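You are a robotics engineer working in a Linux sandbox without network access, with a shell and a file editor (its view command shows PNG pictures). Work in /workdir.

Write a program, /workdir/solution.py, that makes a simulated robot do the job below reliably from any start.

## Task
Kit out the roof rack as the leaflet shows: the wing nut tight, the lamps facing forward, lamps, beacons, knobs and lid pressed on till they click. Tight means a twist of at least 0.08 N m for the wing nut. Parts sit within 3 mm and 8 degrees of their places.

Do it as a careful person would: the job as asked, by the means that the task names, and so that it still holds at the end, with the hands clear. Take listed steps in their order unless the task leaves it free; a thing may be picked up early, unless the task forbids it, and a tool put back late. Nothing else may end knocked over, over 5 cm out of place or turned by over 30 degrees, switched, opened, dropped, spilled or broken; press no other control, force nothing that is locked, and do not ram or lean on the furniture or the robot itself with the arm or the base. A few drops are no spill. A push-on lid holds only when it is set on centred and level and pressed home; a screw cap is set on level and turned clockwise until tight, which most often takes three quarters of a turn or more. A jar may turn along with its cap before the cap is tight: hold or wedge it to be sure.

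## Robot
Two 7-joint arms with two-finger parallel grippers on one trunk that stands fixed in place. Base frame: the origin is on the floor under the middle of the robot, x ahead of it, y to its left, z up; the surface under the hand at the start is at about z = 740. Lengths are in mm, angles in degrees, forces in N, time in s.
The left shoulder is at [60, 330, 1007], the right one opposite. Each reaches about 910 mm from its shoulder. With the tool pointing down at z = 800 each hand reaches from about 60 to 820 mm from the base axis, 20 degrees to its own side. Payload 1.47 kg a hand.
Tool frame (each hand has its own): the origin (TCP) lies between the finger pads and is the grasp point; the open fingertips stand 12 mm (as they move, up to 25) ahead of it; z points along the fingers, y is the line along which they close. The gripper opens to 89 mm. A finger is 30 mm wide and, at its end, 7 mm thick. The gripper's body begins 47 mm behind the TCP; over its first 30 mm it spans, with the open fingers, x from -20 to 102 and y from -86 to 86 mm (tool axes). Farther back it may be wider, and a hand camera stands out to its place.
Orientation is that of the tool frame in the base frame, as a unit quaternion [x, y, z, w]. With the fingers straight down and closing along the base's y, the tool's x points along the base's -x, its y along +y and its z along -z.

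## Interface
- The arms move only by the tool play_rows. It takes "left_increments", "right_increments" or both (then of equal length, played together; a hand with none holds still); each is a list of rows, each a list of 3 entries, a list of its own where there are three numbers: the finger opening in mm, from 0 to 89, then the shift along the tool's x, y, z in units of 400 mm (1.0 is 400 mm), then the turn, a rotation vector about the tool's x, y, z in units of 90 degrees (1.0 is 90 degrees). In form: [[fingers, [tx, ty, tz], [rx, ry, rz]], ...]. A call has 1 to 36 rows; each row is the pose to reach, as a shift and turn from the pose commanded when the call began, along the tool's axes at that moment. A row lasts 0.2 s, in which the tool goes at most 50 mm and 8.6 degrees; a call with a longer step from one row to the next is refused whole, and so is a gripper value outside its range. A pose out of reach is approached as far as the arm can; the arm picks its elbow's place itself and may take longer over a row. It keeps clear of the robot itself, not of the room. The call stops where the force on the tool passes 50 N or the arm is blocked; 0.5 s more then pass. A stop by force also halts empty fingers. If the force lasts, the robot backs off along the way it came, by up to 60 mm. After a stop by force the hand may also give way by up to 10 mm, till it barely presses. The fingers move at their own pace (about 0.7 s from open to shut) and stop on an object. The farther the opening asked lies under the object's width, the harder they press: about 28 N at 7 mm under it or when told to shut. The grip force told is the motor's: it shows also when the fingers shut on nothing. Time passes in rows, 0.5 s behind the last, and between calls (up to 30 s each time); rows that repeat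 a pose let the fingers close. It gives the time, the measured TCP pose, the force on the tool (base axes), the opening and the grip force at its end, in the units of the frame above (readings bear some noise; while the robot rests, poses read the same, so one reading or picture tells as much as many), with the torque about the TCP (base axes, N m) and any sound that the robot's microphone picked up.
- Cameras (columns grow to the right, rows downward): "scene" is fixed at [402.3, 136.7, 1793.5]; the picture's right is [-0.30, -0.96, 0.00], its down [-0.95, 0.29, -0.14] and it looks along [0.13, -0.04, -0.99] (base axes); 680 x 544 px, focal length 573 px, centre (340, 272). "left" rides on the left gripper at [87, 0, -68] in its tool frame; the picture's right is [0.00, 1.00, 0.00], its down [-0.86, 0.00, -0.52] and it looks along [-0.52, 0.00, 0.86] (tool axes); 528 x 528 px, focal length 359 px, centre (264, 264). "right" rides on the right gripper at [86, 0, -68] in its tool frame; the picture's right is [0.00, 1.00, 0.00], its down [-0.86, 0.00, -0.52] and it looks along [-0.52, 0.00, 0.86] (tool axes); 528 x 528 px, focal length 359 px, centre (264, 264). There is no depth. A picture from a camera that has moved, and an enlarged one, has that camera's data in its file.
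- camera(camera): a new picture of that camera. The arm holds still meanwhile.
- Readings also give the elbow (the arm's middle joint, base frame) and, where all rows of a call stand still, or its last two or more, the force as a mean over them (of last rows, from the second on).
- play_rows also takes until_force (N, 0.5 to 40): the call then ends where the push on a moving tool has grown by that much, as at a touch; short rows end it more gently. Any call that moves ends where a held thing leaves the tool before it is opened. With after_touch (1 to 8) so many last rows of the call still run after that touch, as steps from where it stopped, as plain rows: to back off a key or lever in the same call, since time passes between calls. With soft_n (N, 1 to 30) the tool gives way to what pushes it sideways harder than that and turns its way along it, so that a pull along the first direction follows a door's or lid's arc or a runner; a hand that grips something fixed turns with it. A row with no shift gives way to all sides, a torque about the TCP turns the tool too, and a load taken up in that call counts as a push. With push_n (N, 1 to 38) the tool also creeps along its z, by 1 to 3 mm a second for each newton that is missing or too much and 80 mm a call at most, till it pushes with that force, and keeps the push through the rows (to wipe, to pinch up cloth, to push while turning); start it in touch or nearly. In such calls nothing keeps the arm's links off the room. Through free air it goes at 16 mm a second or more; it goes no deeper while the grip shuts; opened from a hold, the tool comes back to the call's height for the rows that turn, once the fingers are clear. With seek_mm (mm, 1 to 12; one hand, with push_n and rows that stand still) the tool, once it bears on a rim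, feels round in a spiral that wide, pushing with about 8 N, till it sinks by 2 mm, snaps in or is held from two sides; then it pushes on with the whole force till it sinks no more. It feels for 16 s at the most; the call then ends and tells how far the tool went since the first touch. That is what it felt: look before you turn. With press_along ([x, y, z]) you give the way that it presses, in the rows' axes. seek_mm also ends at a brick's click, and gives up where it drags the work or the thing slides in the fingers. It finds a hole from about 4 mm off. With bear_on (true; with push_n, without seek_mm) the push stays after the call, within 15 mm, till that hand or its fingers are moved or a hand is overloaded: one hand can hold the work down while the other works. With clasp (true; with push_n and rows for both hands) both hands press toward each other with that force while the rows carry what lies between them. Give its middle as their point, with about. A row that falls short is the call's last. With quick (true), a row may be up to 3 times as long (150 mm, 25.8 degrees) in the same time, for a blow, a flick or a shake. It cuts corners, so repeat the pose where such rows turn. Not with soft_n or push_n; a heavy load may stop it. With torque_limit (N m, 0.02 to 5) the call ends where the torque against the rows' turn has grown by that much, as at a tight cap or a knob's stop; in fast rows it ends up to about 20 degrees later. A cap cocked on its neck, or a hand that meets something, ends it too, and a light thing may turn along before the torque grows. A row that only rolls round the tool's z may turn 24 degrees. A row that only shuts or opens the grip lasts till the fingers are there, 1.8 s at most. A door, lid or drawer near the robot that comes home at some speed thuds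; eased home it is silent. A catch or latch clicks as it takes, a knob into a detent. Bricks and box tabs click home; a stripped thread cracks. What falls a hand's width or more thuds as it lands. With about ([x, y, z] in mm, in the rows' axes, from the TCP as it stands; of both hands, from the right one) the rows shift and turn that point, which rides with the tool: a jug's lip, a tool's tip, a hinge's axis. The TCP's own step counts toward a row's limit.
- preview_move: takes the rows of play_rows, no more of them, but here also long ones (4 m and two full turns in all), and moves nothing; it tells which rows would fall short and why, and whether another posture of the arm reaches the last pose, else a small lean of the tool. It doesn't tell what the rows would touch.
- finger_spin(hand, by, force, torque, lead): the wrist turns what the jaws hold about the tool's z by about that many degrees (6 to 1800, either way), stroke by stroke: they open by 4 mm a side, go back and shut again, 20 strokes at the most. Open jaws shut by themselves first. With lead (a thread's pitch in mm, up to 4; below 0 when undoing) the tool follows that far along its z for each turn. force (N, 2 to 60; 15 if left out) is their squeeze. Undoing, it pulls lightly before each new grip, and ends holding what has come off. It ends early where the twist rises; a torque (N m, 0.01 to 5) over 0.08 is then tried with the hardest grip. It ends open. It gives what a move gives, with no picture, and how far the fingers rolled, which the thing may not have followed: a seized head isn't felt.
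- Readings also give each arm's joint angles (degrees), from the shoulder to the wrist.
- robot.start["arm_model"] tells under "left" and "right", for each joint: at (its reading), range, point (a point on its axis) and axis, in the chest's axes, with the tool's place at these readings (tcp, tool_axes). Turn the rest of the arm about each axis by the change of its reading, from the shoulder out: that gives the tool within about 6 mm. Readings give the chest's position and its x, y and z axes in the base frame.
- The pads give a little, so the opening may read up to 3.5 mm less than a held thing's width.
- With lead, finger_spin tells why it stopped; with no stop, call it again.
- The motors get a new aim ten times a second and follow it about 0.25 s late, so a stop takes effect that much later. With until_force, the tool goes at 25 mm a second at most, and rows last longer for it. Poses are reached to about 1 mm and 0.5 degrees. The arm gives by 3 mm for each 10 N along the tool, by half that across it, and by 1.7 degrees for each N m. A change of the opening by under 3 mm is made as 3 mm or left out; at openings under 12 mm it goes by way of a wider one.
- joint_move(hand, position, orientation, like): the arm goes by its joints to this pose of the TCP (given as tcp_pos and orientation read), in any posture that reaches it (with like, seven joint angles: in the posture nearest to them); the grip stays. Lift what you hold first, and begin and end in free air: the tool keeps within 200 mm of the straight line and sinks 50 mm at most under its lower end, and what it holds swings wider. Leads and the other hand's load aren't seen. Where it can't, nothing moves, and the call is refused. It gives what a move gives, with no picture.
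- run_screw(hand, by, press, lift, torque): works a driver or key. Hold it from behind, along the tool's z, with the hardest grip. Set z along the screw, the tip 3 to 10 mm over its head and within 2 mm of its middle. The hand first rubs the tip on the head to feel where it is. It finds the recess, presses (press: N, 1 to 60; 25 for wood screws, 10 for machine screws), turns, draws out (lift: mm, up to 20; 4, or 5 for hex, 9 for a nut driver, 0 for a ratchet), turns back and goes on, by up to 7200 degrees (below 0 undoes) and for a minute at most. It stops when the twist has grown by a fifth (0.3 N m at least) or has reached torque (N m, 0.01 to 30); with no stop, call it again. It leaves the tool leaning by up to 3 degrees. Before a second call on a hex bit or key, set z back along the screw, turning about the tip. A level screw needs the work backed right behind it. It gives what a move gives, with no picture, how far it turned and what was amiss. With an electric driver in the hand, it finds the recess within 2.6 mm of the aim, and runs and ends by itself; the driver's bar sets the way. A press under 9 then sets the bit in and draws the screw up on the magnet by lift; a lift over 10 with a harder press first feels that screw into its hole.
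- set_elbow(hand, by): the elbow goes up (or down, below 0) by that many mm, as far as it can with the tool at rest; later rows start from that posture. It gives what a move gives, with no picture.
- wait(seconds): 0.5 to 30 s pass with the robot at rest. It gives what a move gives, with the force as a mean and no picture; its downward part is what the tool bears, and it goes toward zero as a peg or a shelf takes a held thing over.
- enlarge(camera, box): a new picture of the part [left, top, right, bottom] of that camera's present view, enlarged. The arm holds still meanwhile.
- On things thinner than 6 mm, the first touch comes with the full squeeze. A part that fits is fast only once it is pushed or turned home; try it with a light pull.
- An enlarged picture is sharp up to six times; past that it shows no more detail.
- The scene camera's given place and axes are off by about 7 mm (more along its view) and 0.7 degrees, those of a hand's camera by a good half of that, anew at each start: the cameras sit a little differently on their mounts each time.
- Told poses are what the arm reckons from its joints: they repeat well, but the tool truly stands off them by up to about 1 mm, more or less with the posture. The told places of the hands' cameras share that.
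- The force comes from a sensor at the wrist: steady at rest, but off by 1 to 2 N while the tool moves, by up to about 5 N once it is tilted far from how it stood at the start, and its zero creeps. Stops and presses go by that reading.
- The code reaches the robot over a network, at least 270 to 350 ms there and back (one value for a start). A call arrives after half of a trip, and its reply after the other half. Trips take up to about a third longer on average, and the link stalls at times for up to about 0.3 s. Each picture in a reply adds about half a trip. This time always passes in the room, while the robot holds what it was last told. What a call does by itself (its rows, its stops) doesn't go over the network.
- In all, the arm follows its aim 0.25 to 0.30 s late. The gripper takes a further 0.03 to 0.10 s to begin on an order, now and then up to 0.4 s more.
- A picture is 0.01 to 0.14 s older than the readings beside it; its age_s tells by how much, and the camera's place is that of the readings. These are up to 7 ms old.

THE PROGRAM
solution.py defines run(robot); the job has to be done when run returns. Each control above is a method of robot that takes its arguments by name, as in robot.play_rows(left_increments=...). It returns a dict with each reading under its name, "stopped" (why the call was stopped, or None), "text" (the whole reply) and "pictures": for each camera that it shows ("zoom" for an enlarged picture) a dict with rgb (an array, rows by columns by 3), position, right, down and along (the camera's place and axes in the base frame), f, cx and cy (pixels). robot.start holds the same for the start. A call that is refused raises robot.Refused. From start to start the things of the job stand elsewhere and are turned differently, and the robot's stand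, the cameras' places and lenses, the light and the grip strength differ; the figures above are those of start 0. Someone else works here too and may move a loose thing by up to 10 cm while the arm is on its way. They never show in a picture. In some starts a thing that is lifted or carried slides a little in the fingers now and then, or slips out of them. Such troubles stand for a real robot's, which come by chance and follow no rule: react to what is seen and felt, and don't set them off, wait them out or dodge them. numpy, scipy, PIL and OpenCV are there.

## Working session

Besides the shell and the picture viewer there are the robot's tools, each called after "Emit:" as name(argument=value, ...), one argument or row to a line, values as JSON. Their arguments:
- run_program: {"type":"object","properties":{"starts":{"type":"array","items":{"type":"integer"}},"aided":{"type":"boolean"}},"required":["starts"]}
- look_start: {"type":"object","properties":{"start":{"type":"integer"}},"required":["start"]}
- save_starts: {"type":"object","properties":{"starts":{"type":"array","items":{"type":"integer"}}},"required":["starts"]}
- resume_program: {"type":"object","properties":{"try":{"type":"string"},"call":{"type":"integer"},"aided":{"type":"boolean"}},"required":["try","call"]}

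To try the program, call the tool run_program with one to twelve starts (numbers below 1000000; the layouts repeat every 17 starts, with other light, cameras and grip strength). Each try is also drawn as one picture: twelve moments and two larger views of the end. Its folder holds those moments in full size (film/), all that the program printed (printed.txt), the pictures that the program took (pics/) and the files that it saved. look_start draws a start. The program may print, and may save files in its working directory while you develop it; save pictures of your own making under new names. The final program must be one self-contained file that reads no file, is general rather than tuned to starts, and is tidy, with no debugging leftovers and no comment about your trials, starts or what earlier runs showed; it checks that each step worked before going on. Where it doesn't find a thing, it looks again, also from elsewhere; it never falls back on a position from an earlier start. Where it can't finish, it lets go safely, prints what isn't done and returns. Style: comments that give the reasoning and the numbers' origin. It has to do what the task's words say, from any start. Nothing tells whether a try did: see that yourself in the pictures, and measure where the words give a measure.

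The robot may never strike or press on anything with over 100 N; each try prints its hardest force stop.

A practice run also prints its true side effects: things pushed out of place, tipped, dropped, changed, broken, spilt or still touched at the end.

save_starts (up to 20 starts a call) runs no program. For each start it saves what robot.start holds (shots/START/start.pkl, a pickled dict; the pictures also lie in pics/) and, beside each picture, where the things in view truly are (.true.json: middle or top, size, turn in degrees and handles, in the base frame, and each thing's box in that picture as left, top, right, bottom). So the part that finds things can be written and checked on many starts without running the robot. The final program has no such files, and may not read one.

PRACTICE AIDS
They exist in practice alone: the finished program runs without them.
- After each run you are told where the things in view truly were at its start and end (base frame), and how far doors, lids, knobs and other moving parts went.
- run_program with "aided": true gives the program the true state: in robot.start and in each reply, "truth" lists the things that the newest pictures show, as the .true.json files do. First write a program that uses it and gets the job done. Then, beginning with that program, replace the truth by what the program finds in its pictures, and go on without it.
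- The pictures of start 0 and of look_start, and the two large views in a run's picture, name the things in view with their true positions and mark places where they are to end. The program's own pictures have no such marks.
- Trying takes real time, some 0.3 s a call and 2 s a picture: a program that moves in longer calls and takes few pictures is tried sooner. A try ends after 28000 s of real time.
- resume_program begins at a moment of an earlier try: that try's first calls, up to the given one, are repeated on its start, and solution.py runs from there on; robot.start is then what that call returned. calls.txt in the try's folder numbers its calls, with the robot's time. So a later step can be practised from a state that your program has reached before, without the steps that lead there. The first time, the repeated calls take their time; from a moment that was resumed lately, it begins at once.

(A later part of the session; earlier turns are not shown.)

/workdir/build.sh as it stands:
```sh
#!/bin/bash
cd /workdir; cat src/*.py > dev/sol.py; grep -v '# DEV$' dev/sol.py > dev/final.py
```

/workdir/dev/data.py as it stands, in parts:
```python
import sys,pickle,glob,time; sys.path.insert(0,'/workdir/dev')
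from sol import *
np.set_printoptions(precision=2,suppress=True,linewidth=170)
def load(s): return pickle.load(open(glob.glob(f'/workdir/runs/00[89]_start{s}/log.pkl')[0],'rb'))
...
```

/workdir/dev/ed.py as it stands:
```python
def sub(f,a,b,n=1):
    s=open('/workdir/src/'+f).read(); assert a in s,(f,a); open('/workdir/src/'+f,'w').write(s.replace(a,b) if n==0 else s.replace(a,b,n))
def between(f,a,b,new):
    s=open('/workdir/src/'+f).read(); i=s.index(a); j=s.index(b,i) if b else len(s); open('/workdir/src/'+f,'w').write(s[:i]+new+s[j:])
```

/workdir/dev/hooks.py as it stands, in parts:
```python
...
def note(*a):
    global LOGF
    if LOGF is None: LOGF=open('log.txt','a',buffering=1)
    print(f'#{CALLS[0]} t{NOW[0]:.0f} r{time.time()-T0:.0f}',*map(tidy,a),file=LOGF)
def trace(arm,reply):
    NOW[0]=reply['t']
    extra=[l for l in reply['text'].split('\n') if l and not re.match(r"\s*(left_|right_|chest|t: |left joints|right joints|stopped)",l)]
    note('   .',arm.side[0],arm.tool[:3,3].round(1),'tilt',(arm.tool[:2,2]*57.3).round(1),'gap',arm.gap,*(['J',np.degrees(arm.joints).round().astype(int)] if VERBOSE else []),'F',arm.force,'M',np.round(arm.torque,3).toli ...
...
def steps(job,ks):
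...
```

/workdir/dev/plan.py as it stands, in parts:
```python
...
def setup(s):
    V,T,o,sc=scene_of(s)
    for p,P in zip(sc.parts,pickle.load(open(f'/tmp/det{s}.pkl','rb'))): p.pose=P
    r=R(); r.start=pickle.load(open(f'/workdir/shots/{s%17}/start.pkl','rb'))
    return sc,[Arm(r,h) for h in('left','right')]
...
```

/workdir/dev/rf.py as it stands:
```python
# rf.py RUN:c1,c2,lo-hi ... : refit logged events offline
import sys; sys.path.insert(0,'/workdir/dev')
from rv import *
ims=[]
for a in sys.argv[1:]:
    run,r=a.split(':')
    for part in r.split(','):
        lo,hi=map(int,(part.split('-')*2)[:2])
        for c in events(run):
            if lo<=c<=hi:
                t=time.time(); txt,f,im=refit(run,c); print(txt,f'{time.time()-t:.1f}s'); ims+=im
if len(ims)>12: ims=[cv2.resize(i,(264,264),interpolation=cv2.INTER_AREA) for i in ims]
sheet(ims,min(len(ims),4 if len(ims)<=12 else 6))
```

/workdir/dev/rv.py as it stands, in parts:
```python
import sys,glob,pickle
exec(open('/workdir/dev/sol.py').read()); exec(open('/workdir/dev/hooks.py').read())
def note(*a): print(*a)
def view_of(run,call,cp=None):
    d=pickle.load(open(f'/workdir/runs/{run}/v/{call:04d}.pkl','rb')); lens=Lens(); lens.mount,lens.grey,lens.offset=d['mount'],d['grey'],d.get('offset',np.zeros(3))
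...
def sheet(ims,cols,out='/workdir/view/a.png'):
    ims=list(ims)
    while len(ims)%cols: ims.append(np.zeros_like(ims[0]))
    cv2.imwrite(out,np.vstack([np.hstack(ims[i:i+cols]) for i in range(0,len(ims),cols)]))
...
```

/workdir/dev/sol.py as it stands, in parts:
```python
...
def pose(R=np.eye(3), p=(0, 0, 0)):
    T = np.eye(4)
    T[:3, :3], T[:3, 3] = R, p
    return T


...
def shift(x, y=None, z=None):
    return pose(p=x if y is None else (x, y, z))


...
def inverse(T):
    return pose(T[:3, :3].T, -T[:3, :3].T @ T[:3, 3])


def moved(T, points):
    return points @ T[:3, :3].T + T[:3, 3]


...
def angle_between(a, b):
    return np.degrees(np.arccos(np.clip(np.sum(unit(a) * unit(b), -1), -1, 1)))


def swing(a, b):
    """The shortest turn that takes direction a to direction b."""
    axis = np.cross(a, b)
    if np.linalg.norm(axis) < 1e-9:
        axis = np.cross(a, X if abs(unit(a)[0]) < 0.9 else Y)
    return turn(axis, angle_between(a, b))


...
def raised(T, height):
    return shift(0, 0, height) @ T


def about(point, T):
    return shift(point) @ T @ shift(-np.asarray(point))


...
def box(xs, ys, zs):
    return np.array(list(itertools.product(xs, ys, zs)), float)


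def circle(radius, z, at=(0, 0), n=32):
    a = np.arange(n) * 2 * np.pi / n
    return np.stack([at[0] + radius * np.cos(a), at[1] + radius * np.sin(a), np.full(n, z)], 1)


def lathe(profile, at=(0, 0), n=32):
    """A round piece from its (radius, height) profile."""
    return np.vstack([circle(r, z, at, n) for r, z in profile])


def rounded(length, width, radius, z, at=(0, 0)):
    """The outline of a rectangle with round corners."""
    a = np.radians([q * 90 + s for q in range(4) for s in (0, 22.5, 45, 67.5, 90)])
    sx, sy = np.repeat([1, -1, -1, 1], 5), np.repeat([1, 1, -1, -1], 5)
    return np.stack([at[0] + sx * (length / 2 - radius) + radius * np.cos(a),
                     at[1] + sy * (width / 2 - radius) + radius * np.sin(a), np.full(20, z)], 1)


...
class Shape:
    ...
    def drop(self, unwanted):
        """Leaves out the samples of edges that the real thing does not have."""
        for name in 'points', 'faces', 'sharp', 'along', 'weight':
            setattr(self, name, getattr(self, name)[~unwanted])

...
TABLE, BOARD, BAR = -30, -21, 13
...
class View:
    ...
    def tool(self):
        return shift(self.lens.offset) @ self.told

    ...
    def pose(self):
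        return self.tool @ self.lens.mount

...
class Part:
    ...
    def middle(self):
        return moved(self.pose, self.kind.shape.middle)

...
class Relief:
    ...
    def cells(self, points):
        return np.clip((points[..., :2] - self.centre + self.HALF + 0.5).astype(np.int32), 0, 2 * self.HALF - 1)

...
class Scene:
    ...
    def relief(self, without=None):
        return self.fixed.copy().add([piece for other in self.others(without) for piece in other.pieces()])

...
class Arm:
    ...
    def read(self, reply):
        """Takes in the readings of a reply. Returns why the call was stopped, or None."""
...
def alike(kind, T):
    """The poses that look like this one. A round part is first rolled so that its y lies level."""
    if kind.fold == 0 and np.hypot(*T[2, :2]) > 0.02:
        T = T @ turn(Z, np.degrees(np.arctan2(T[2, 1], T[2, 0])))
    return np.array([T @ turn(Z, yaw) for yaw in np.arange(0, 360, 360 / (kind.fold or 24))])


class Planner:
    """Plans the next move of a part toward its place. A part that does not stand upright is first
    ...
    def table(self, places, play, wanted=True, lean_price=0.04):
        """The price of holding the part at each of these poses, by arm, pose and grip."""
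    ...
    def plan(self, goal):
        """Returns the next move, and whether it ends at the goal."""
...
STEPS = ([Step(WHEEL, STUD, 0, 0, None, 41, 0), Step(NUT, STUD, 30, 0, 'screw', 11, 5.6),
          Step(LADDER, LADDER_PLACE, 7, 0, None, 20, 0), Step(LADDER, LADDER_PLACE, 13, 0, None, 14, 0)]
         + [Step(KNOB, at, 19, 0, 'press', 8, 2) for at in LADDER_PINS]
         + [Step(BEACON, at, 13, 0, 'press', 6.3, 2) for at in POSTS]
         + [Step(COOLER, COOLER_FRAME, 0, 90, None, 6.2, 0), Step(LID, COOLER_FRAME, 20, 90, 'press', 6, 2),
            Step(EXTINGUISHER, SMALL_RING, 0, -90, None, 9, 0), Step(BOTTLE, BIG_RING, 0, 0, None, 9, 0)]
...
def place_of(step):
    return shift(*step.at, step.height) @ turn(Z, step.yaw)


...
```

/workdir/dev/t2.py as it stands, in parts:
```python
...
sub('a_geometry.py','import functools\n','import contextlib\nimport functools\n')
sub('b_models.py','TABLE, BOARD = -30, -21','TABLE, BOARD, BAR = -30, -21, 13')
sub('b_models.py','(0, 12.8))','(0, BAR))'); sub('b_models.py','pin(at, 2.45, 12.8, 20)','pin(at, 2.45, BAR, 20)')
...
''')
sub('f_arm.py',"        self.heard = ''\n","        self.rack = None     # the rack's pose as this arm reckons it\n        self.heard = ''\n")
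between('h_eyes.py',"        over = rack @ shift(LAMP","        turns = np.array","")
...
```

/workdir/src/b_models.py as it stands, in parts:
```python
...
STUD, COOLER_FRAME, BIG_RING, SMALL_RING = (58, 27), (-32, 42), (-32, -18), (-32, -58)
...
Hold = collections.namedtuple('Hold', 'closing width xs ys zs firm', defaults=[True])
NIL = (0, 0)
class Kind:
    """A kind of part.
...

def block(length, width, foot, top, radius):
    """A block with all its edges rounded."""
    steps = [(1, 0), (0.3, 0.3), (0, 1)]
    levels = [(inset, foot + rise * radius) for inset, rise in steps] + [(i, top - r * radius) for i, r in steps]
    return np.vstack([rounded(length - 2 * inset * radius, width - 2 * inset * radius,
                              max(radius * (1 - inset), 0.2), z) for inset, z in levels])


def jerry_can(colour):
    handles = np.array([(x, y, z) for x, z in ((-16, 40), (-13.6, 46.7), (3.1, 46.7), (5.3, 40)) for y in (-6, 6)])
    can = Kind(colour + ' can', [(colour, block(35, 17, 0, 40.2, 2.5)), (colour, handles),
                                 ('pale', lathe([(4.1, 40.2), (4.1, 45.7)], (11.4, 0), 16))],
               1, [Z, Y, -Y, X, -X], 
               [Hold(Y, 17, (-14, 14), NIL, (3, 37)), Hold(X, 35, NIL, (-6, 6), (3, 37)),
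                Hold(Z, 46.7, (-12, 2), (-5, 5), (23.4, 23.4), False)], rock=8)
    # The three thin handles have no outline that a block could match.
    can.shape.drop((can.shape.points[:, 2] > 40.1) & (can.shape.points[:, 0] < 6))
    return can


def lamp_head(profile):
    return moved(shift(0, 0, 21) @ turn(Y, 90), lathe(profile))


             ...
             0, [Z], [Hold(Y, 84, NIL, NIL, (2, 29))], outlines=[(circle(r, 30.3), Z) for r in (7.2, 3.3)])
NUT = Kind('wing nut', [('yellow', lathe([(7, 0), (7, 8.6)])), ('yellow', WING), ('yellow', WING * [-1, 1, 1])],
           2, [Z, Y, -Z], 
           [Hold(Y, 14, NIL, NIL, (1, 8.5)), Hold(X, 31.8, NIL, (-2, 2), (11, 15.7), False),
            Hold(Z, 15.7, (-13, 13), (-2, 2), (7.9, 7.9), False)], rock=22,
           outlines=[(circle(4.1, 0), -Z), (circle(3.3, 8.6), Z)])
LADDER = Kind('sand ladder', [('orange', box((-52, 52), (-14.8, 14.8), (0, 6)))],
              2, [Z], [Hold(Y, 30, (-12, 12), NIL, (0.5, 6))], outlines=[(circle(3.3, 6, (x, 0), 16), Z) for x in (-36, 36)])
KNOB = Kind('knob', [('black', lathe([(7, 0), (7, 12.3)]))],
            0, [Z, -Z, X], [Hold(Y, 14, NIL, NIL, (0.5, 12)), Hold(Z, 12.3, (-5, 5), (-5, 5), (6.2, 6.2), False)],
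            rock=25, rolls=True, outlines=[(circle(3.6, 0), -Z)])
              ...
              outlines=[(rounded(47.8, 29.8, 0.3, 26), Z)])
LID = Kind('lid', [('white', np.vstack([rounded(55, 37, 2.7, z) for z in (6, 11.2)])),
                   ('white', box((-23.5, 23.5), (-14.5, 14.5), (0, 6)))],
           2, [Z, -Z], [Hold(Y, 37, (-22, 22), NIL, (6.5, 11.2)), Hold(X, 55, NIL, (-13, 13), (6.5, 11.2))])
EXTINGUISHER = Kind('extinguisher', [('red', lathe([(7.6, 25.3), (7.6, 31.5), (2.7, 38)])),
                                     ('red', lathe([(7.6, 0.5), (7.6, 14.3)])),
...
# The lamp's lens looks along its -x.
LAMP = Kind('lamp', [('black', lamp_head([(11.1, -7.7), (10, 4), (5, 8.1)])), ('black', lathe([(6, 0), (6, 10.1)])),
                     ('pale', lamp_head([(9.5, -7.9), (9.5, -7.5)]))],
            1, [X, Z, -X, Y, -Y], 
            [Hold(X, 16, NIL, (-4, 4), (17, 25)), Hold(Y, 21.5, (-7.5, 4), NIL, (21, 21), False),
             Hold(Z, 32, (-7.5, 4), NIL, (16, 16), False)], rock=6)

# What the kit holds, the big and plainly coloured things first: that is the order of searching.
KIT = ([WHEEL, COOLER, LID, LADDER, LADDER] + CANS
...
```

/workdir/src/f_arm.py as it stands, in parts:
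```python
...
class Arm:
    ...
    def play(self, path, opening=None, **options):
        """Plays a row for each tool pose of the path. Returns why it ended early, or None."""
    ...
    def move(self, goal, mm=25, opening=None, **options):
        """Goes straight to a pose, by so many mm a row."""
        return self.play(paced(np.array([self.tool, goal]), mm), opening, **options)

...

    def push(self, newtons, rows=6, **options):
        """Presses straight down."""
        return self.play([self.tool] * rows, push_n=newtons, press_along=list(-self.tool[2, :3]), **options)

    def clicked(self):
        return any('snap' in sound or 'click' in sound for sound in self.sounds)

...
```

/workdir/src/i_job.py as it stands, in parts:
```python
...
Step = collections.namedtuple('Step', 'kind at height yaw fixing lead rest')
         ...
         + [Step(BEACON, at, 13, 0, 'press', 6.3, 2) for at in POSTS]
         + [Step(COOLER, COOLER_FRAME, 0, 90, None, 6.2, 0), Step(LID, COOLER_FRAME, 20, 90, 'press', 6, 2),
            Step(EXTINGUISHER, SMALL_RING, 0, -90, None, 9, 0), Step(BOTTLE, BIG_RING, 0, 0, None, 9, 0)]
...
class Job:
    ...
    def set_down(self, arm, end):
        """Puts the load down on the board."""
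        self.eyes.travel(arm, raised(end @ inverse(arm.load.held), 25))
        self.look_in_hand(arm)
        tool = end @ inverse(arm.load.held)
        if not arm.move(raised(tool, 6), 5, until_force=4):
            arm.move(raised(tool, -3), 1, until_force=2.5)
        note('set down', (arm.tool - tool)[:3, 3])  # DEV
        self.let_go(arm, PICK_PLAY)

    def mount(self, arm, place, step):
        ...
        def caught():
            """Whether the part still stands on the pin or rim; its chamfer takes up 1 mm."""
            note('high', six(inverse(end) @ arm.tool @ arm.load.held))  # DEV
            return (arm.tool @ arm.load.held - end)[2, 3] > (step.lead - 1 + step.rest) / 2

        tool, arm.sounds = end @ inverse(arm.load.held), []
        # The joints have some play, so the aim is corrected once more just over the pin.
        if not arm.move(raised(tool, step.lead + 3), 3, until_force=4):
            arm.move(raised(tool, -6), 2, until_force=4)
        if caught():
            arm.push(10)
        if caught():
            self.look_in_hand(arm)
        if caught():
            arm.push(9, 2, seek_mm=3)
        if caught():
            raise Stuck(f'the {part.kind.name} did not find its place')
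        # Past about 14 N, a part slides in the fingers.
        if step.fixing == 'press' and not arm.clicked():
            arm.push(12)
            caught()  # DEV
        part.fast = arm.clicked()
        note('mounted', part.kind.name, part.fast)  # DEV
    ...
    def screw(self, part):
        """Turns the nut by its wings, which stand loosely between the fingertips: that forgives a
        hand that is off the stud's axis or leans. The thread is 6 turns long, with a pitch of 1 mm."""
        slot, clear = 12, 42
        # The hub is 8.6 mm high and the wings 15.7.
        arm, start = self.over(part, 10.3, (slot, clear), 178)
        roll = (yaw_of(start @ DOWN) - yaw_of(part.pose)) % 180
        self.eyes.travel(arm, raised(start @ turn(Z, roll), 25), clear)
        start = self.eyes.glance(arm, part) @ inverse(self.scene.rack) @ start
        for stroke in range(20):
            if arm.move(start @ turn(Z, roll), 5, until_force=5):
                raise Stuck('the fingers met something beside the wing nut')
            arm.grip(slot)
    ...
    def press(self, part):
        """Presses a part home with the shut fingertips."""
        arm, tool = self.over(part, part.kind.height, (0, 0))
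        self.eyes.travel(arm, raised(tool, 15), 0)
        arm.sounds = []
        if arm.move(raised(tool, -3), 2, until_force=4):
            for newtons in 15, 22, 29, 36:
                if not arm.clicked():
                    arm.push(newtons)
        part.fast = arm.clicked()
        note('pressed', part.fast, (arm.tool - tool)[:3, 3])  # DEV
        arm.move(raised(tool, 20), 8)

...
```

View /workdir/view/a.png

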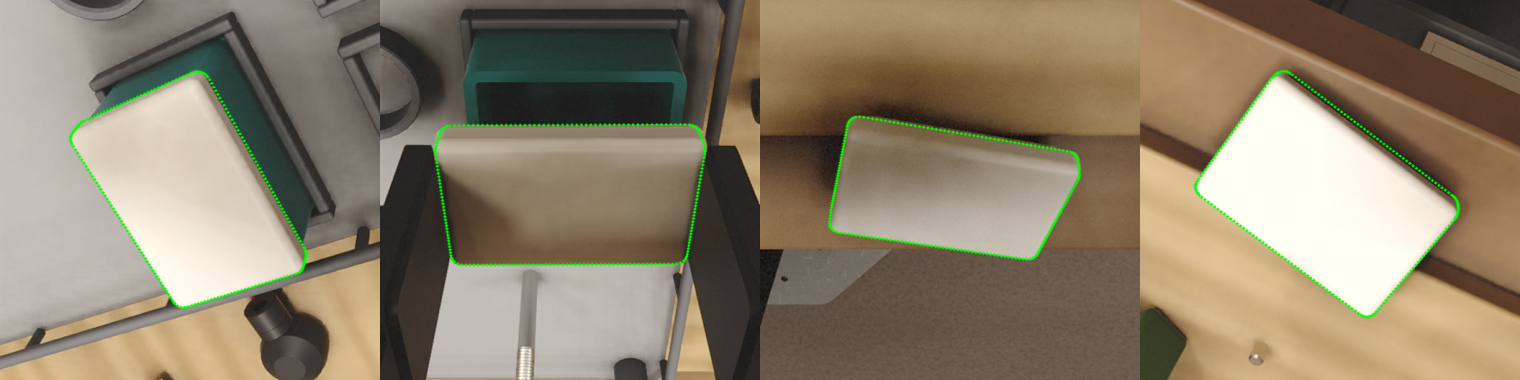

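```bash
cd /workdir; export OMP_NUM_THREADS=1 OPENBLAS_NUM_THREADS=1; cat > /tmp/e.py <<'EOF'
import sys; sys.path.insert(0,'/workdir/dev')
from ed import *
f='b_models.py'
between(f,'def block(','def jerry_can','''def block(length, width, foot, top, radius, steps):
    """A block with all its edges rounded, in so many steps."""
    a = np.linspace(0, np.pi / 2, steps + 1)
    return np.vstack([rounded(length - 2 * inset, width - 2 * inset, max(2.6 - inset, 0.2), z)
                      for inset, rise in radius * (1 - np.stack([np.cos(a), np.sin(a)], 1)) for z in (foot + rise, top - rise)])


''')
sub(f,'block(35, 17, 0, 40.2, 2.5)','block(35, 17, 0, 40.2, 2.4, 2)')
sub(f,"lathe([(7, 0), (7, 12.3)])","lathe([(6.8, 0), (7, 0.7), (7, 11.3), (6.2, 12.1)])")
sub(f,"(0.5, 12)), Hold(Z, 12.3, (-5, 5), (-5, 5), (6.2, 6.2), False)","(0.5, 11.3)), Hold(Z, 12.1, (-5, 5), (-5, 5), (6, 6), False)")
between(f,"LID = Kind(","EXTINGUISHER =","""LID = Kind('lid', [('white', block(54.9, 37.1, 4, 11.3, 1.3, 4)), ('white', box((-23.5, 23.5), (-14.5, 14.5), (0, 4)))],
           2, [Z, -Z], [Hold(Y, 37, (-22, 22), NIL, (5, 10.5)), Hold(X, 55, NIL, (-13, 13), (5, 10.5))])
""")
between(f,"LAMP = Kind(","# What the kit holds","""LAMP = Kind('lamp', [('black', lamp_head([(11, -6), (10, 4), (5, 8)])), ('black', lathe([(6, 0), (6, 10.1)])),
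                     ('pale', lamp_head([(9.9, -6), (9.9, -6.5), (9.4, -7), (0.5, -8)]))],
            1, [X, Z, -X, Y, -Y],
            [Hold(X, 16, NIL, (-4, 4), (17, 25)), Hold(Y, 21.5, (-6, 4), NIL, (21, 21), False),
             Hold(Z, 32, (-6, 4), NIL, (16, 16), False)], rock=6, outlines=[(circle(3.5, 0), -Z)])
LAMP.shape.drop(LAMP.shape.points[:, 0] < -7.05)

""")
sub(f,"lathe([(7, 0), (7, 8.6)])","lathe([(7, 0), (7, 8.3)])"); sub(f,"(circle(3.3, 8.6), Z)","(circle(3.3, 8.3), Z)"); sub(f,"NIL, NIL, (1, 8.5))","NIL, NIL, (1, 8.2))")
sub('i_job.py',"Step(LID, COOLER_FRAME, 20, 90, 'press', 6, 2)","Step(LID, COOLER_FRAME, 22, 90, 'press', 4, 1)")
sub('i_job.py',"The hub is 8.6 mm","The hub is 8.3 mm")
sub('i_job.py',"arm.move(raised(tool, -3), 1, until_force=2.5)","arm.move(raised(tool, -8), 1, until_force=2.5)")
between('f_arm.py',"    def push(","    def clicked",'''    def push(self, newtons, rows=6, **options):
        """Presses straight down. The arm bends outward under load, which would cock a part on its
        pin, so the tool is told to give way to anything over 1 N from the side."""
        return self.play([self.tool] * rows, push_n=newtons, press_along=list(-self.tool[2, :3]), **options or {'soft_n': 1})

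''')
sub('i_job.py',"""        if caught():
            arm.push(10)
""","""        for newtons in 6, 10:
            if caught():
                arm.push(newtons)
""")
sub('i_job.py',"seek_mm=3","seek_mm=2")
sub('i_job.py',"""        if arm.move(raised(tool, -3), 2, until_force=4):
            for newtons in 15, 22, 29, 36:
                if not arm.clicked():
                    arm.push(newtons)
""","""        if arm.move(raised(tool, -7), 2, until_force=4):
            for newtons in 10, 16, 23, 30, 36:
                if not arm.clicked():
                    arm.push(newtons)
            arm.push(1)
""")
EOF
python /tmp/e.py; ./build.sh; python dev/rf.py 019_start0:126,163,180,197 019_start2:75,84,93,102,113,122 019_start1:93,101,115,124,162,197
```

```text
  slid? (np.float64(0.9976524858005175), np.float64(0.7615252165450141)) (np.float64(0.9957356491481566), np.float64(0.7543359795167863))
019_start0 126 held knob tilt 0.7 yaw 15 c1.00 e0.76 cr1.38 ('der knob', [0.4, 0.6, -0.1], 1, -38.0) moved [0.51 0.1  0.53] 0.2s
  slid? (np.float64(1.0000284655288663), np.float64(0.7745925263483052)) (np.float64(1.0004679867028052), np.float64(0.7820140839015839))
019_start0 163 held knob tilt 114.8 yaw 90 c1.00 e0.77 cr1.40 ('der knob', [0.3, 1.2, 0.3], 115, -43.0) moved [-0.04  1.09  4.42] 0.2s
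019_start0 180 held knob tilt 23.3 yaw 90 c1.00 e0.92 cr1.67 ('der knob', [0.5, 0.8, 0.1], 23, 90.0) moved [-0.08  1.35  5.03] 0.1s
  slid? (np.float64(0.9954374214022113), np.float64(0.6761069560222844)) (np.float64(0.9946586108816581), np.float64(0.6759900294587848))
019_start0 197 held knob tilt 0.3 yaw 151 c1.00 e0.68 cr1.22 ('der knob', [1.2, 0.9, -0.1], 0, 113.0) moved [-0.07  0.04  0.53] 0.2s
019_start2 75 look lid tilt 19.7 yaw 77 c0.55 e0.79 cr0.99 ('oler lid', [-0.7, -0.2, -0.3], 18, 78.0) moved [ 0.19 -0.09  0.45] 0.4s
019_start2 84 held lid tilt 5.7 yaw -1 c0.65 e0.92 cr1.32 ('oler lid', [0.1, -0.3, -0.8], 5, 0.0) moved [-0.01 -1.05  1.77] 0.1s
019_start2 93 look lid tilt 0.9 yaw 1 c0.93 e0.92 cr1.60 ('oler lid', [-0.1, -0.5, -1.5], 0, 1.0) moved [-0.02  0.08  0.9 ] 0.4s
019_start2 102 held lid tilt 1.4 yaw 90 c-0.85 e0.91 cr0.66 ('oler lid', [0.5, -1.1, -1.5], 0, 90.0) moved [ 0.04 -0.04  2.62] 0.1s
019_start2 113 look lid tilt 1.6 yaw 91 c0.63 e0.88 cr1.22 ('oler lid', [0.5, -0.3, -0.6], 0, 91.0) moved [ 0.48 -0.04  1.12] 0.5s
019_start2 122 look lid tilt 0.0 yaw 90 c0.68 e0.82 cr1.17 ('oler lid', [0.1, -0.1, -0.7], 0, 91.0) moved [0.36 0.01 1.04] 0.5s
019_start1 93 look lamp tilt 0.0 yaw 121 c0.93 e0.78 cr1.35 ('d ladder', [127.3, -13.6, 2.9], 0, -90.0) moved [ 0.06 -0.54 -0.31] 0.6s
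  slid? (np.float64(0.2525784723075903), np.float64(0.7768266640079944)) (np.float64(0.2525784723075903), np.float64(0.7990603158929821))
019_start1 101 held lamp tilt 0.8 yaw -0 c0.25 e0.78 cr0.66 ('der knob', [-16.7, -96.4, 64.3], 0, 68.0) moved [-0.02  0.47  0.6 ] 0.2s
019_start1 115 look lamp tilt 0.0 yaw -1 c0.98 e0.74 cr1.32 ('der knob', [-14.6, -93.4, 45.1], 0, 68.0) moved [-0.01  0.04 -0.12] 1.3s
019_start1 124 look lamp tilt 0.0 yaw -1 c0.96 e0.79 cr1.40 ('der knob', [-14.8, -93.3, 44.1], 0, 68.0) moved [-0.29  0.41 -1.21] 1.3s
  slid? (np.float64(0.35578015594415263), np.float64(0.3074849898684394)) (np.float64(0.952694219404934), np.float64(0.6987404865944434))
019_start1 162 held lamp tilt 3.5 yaw -179 c0.95 e0.70 cr1.22 ('d ladder', [129.1, -13.2, 31.0], 0, -90.0) moved [ 2.24  0.09 -0.96] 0.3s
019_start1 197 look lamp tilt 0.0 yaw -0 c0.34 e0.77 cr0.73 ('der knob', [-12.6, -130.0, 45.1], 0, 68.0) moved [-0.22 -0.29  0.41] 1.3s
```

```bash
cd /workdir; export OMP_NUM_THREADS=1 OPENBLAS_NUM_THREADS=1
python - <<'EOF'
s=open('/workdir/dev/plan.py').read()
s=s[:s.index('GO=[')]+'''def simulate(sc,arms,k,p,verbose=True):
    step=STEPS[k]; kind=step.kind; goal=sc.rack@place_of(step); t0=time.time(); first=p.pose
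    out=f'{k} {kind.name} {moved(inverse(sc.station),p.middle)[:2].round()} t{angle_between(p.pose[:3,2],Z):.0f}:'; n=0; worst=0
    for n in range(1,6):
        try: m,fin=Planner(sc,arms,p,[]).plan(goal)
        except Stuck as e: out+=' STUCK '+str(e); worst=999; break
        a,b=m.start@m.grip,m.end@m.grip; worst=max(worst,m.price)
        out+=f' [{m.arm.side[0]} {m.price:.0f} w{m.width:.0f} {angle_between(a[:3,2],-Z):.0f}>{angle_between(b[:3,2],-Z):.0f}'
        if fin: out+=']'; break
        rest=min(kind.rests,key=lambda r:angle_between(r,m.end[2,:3])); sh=angle_between(rest,m.end[2,:3])
        out+=f" {'up' if rest[2]==1 else 'lay'}{sh:.0f}]"
        P=about(moved(m.end,kind.shape.middle),swing(m.end[:3,:3]@rest,Z))@m.end; p.pose=shift(0,0,sc.rack[2,3]+BOARD-moved(P,kind.shape.corners)[:,2].min())@P
    p.pose=goal; p.place=place_of(step)
    return out+f' {time.time()-t0:.0f}s',n,worst
if __name__=='__main__':
  for s in map(int,sys.argv[1:]):
    sc,arms=setup(s); print('==',s,s%17,sc.rack[:2,3]); N=0
    for k,step in enumerate(STEPS):
        p=[p for p in sc.parts if p.kind is step.kind and p.place is None][0]
        if p.pose is None: print(k,'missing'); p.place=place_of(step); p.pose=sc.rack@p.place; continue
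        pickle.dump(([(q.pose,q.place) for q in sc.parts],sc.parts.index(p)),open(f'/tmp/case{s}_{k}.pkl','wb'))
        out,n,worst=simulate(sc,arms,k,p); N+=n
        if worst>55 or n>3: print(out,flush=True)
    print('moves',N,flush=True)
'''
open('/workdir/dev/plan.py','w').write(s)
s=open('/workdir/dev/data.py').read()
s=s.replace("from sol import *","exec(open('/workdir/dev/sol.py').read())\ndef trace(*a): pass\ndef note(*a): pass")
open('/workdir/dev/data.py','w').write(s)
EOF
cd dev; (python det.py 102 103 104 105 106 107 108 109 110 > /tmp/d1.txt 2>&1; python plan.py 102 103 104 105 106 107 108 109 110 > /tmp/p1.txt 2>&1) & cd /workdir/dev; python det.py 111 112 113 114 115 116 117 118 > /tmp/d2.txt 2>&1; timeout 330 python plan.py 111 112 113 114 115 116 117 118 > /tmp/p2.txt 2>&1; cat /tmp/d1.txt /tmp/d2.txt | grep -v ' rack '; cat /tmp/p1.txt /tmp/p2.txt
```

```text
   22 s 
   22 s 
   22 s wing nut d2.8 tilt 90/90 q0.52,-0.03
   23 s beacon d1.0 tilt 90/93 q0.50,-0.01,-0.01 | knob d1.0 tilt 180/0 q0.82
   23 s knob d1.1 tilt 180/0 q0.91
   23 s 
   23 s 
   22 s 
   23 s extinguisher MISSING 0.00 | knob d2.0 tilt 97/0 q0.73
   21 s 
   22 s cooler d5.1 tilt 3/10 q0.93
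   24 s blue can d22.9 tilt 100/0 q0.81 | lamp d3.2 tilt 104/128 q0.54,0.30,0.39
   23 s red can d3.9 tilt 0/90 q0.87 | extinguisher MISSING  | wing nut d0.6 tilt 90/90 q0.53,0.25,0.14
   21 s knob d0.5 tilt 180/0 q0.74
   23 s wing nut d3.3 tilt 110/116 q0.46,0.25
   22 s lid d1.8 tilt 19/0 q0.75 | green can MISSING -0.00 | extinguisher d0.8 tilt 0/0 q0.41
   22 s lamp d5.8 tilt 90/90 q0.93
== 102 0 [614.   70.5]
4 knob [-199.   -5.] t180: [l 55 w14 0>65 lay25] [l 25 w14 0>65 up25] [l 8 w14 0>0] 6s
moves 31
== 103 1 [564.  -29.5]
moves 27
== 104 2 [564.  -29.5]
moves 29
== 105 3 [564.  -29.5]
1 wing nut [164.  -8.] t114: STUCK no hand can take the wing nut as it lies 4s
4 knob [-43. 177.] t180: [l 59 w14 5>60 lay25] [l 28 w14 5>60 up25] [l 8 w14 0>0] 6s
moves 33
== 106 4 [664.  -29.5]
1 wing nut [166. 221.] t76: STUCK no hand can take the wing nut as it lies 3s
4 knob [-138.  322.] t180: [l 55 w14 60>5 lay25] [r 25 w14 0>65 up25] [r 8 w14 0>0] 6s
7 beacon [187.  49.] t90: STUCK no hand can take the beacon as it lies 3s
13 green can [189. -45.] t90: STUCK no hand can take the green can as it lies 12s
moves 35
== 111 9 [564.  -29.5]
moves 28
== 112 10 [564.  -29.5]
1 wing nut [234. 291.] t90: STUCK no hand can take the wing nut as it lies 4s
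moves 30
== 113 11 [564.   70.5]
1 wing nut [164.  96.] t85: STUCK no hand can take the wing nut as it lies 4s
7 beacon [247. 246.] t102: STUCK no hand can take the beacon as it lies 4s
moves 30
== 114 12 [614.   20.5]
10 missing
14 blue can [ 118. -286.] t0: STUCK no hand can take the blue can as it lies 1s
15 lamp [  24. -318.] t90: STUCK no hand can take the lamp as it lies 11s
18 lamp [ -39. -312.] t114: STUCK no hand can take the lamp as it lies 10s
moves 27
== 115 13 [614.  -29.5]
4 knob [-79. 166.] t180: [l 58 w14 0>65 lay25] [l 28 w14 0>65 up25] [l 10 w14 0>0] 6s
5 knob [-68. 311.] t90: STUCK no hand can take the knob as it lies 3s
moves 31
== 116 14 [614.   20.5]
1 wing nut [163.  82.] t110: STUCK no hand can take the wing nut as it lies 4s
6 beacon [ 119. -111.] t90: STUCK no hand can take the beacon as it lies 4s
13 green can [ 185. -209.] t90: STUCK no hand can take the green can as it lies 12s
```

```bash
cd /workdir/dev; export OMP_NUM_THREADS=1 OPENBLAS_NUM_THREADS=1; cat > case.py <<'EOF'
from plan import *
def case(a):
    s,k=map(int,a.split('_')); sc,arms=setup(s); P,i=pickle.load(open(f'/tmp/case{a}.pkl','rb'))
    for q,(T,pl) in zip(sc.parts,P): q.pose,q.place=T,pl
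    return sc,arms,k,sc.parts[i]
def picture(sc,p,tag,R=90):
    rel=sc.relief(); c=rel.cells(p.middle); h=rel.heights[c[0]-R:c[0]+R,c[1]-R:c[1]+R][::-1,::-1]
    im=cv2.applyColorMap((np.sqrt(((h-sc.table)/80).clip(0,1))*255).astype('u1'),cv2.COLORMAP_TURBO); im=cv2.resize(im,(360,360),interpolation=cv2.INTER_NEAREST)
    cv2.putText(im,tag,(4,16),0,.55,(255,255,255),2); return im
if __name__=='__main__':
    ims=[]
    for a in sys.argv[1:]:
        sc,arms,k,p=case(a); pl=Planner(sc,arms,p,[]); starts=alike(p.kind,p.pose); ims.append(picture(sc,p,a+' '+p.kind.name))
        t=pl.table(starts,PICK_PLAY); keep=[x.chain.strain for x in arms]
        for x in arms: x.chain.strain=lambda T,r:np.zeros(len(T))
        t0=pl.table(starts,PICK_PLAY)
        cnt=lambda t:{float(w):int(np.isfinite(t[:,:,pl.widths==w]).any(3).any(1).sum()) for w in set(pl.widths)}
        tools=starts[:,None]@pl.grips[:,0]; ok=np.isfinite(t0).any((0,3)); 
        print(a,p.kind.name,p.middle.round(),'up',p.pose[2,:3],'free',cnt(t0[:1]),'reach',cnt(t),'leans',np.percentile(angle_between(tools[ok][:,:3,2],-Z),[0,100]).round() if ok.any() else '')
    sheet(ims,4)
EOF
sleep 100; cat /tmp/p1.txt | tail -n +14;  python case.py 105_1 106_1 106_7 106_13 112_1 113_1 113_7 114_15 114_18 115_5 116_1 116_6 116_13
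```

```text
4 knob [-138.  322.] t180: [l 55 w14 60>5 lay25] [r 25 w14 0>65 up25] [r 8 w14 0>0] 6s
7 beacon [187.  49.] t90: STUCK no hand can take the beacon as it lies 3s
13 green can [189. -45.] t90: STUCK no hand can take the green can as it lies 12s
moves 35
== 107 5 [614.   20.5]
7 beacon [178.   1.] t90: STUCK no hand can take the beacon as it lies 4s
12 red can [186. -68.] t90: STUCK no hand can take the red can as it lies 13s
moves 29
== 108 6 [564.  -79.5]
3 sand ladder [-66. 276.] t0: STUCK there is no spot from which the sand ladder could go on 0s
105_1 wing nut [728. -37. 750.] up [ 0.37  0.83 -0.41] free {15.7: 0, 14.0: 0, 31.8: 0} reach {15.7: 0, 14.0: 0, 31.8: 0} leans 
106_1 wing nut [830. 192. 750.] up [-0.03  0.97  0.24] free {15.7: 0, 14.0: 0, 31.8: 4} reach {15.7: 0, 14.0: 0, 31.8: 0} leans [14. 19.]
106_7 beacon [851.  19. 748.] up [ 1.    0.03 -0.  ] free {22.0: 144, 15.5: 24} reach {22.0: 0, 15.5: 0} leans [ 0. 30.]
106_13 green can [853. -75. 761.] up [ 1. -0.  0.] free {17.0: 11, 35.0: 0, 46.7: 0} reach {17.0: 0, 35.0: 0, 46.7: 0} leans [ 0. 25.]
112_1 wing nut [798. 262. 746.] up [-0.  1.  0.] free {15.7: 2, 14.0: 0, 31.8: 0} reach {15.7: 0, 14.0: 0, 31.8: 0} leans [60. 60.]
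113_1 wing nut [728. 166. 747.] up [-0.41  0.91  0.09] free {15.7: 0, 14.0: 0, 31.8: 0} reach {15.7: 0, 14.0: 0, 31.8: 0} leans 
113_7 beacon [811. 317. 746.] up [ 0.96  0.2  -0.21] free {22.0: 0, 15.5: 0} reach {22.0: 0, 15.5: 0} leans 
114_15 lamp [ 638. -297.  747.] up [ 1. -0. -0.] free {16.0: 0, 32.0: 0, 21.5: 0} reach {16.0: 0, 32.0: 0, 21.5: 0} leans 
114_18 lamp [ 575. -291.  752.] up [ 0.47 -0.79 -0.4 ] free {16.0: 2, 32.0: 0, 21.5: 0} reach {16.0: 0, 32.0: 0, 21.5: 0} leans [28. 28.]
115_5 knob [546. 282. 747.] up [ 1.    0.02 -0.  ] free {12.1: 0, 14.0: 0} reach {12.1: 0, 14.0: 0} leans 
116_1 wing nut [777. 102. 750.] up [-0.48  0.81 -0.34] free {15.7: 4, 14.0: 0, 31.8: 0} reach {15.7: 0, 14.0: 0, 31.8: 0} leans [22. 24.]
116_6 beacon [733. -91. 756.] up [ 1.   -0.01 -0.  ] free {22.0: 144, 15.5: 0} reach {22.0: 0, 15.5: 0} leans [ 0. 65.]
116_13 green can [ 799. -188.  757.] up [1. 0. 0.] free {17.0: 22, 35.0: 0, 46.7: 0} reach {17.0: 0, 35.0: 0, 46.7: 0} leans [ 0. 60.]
```

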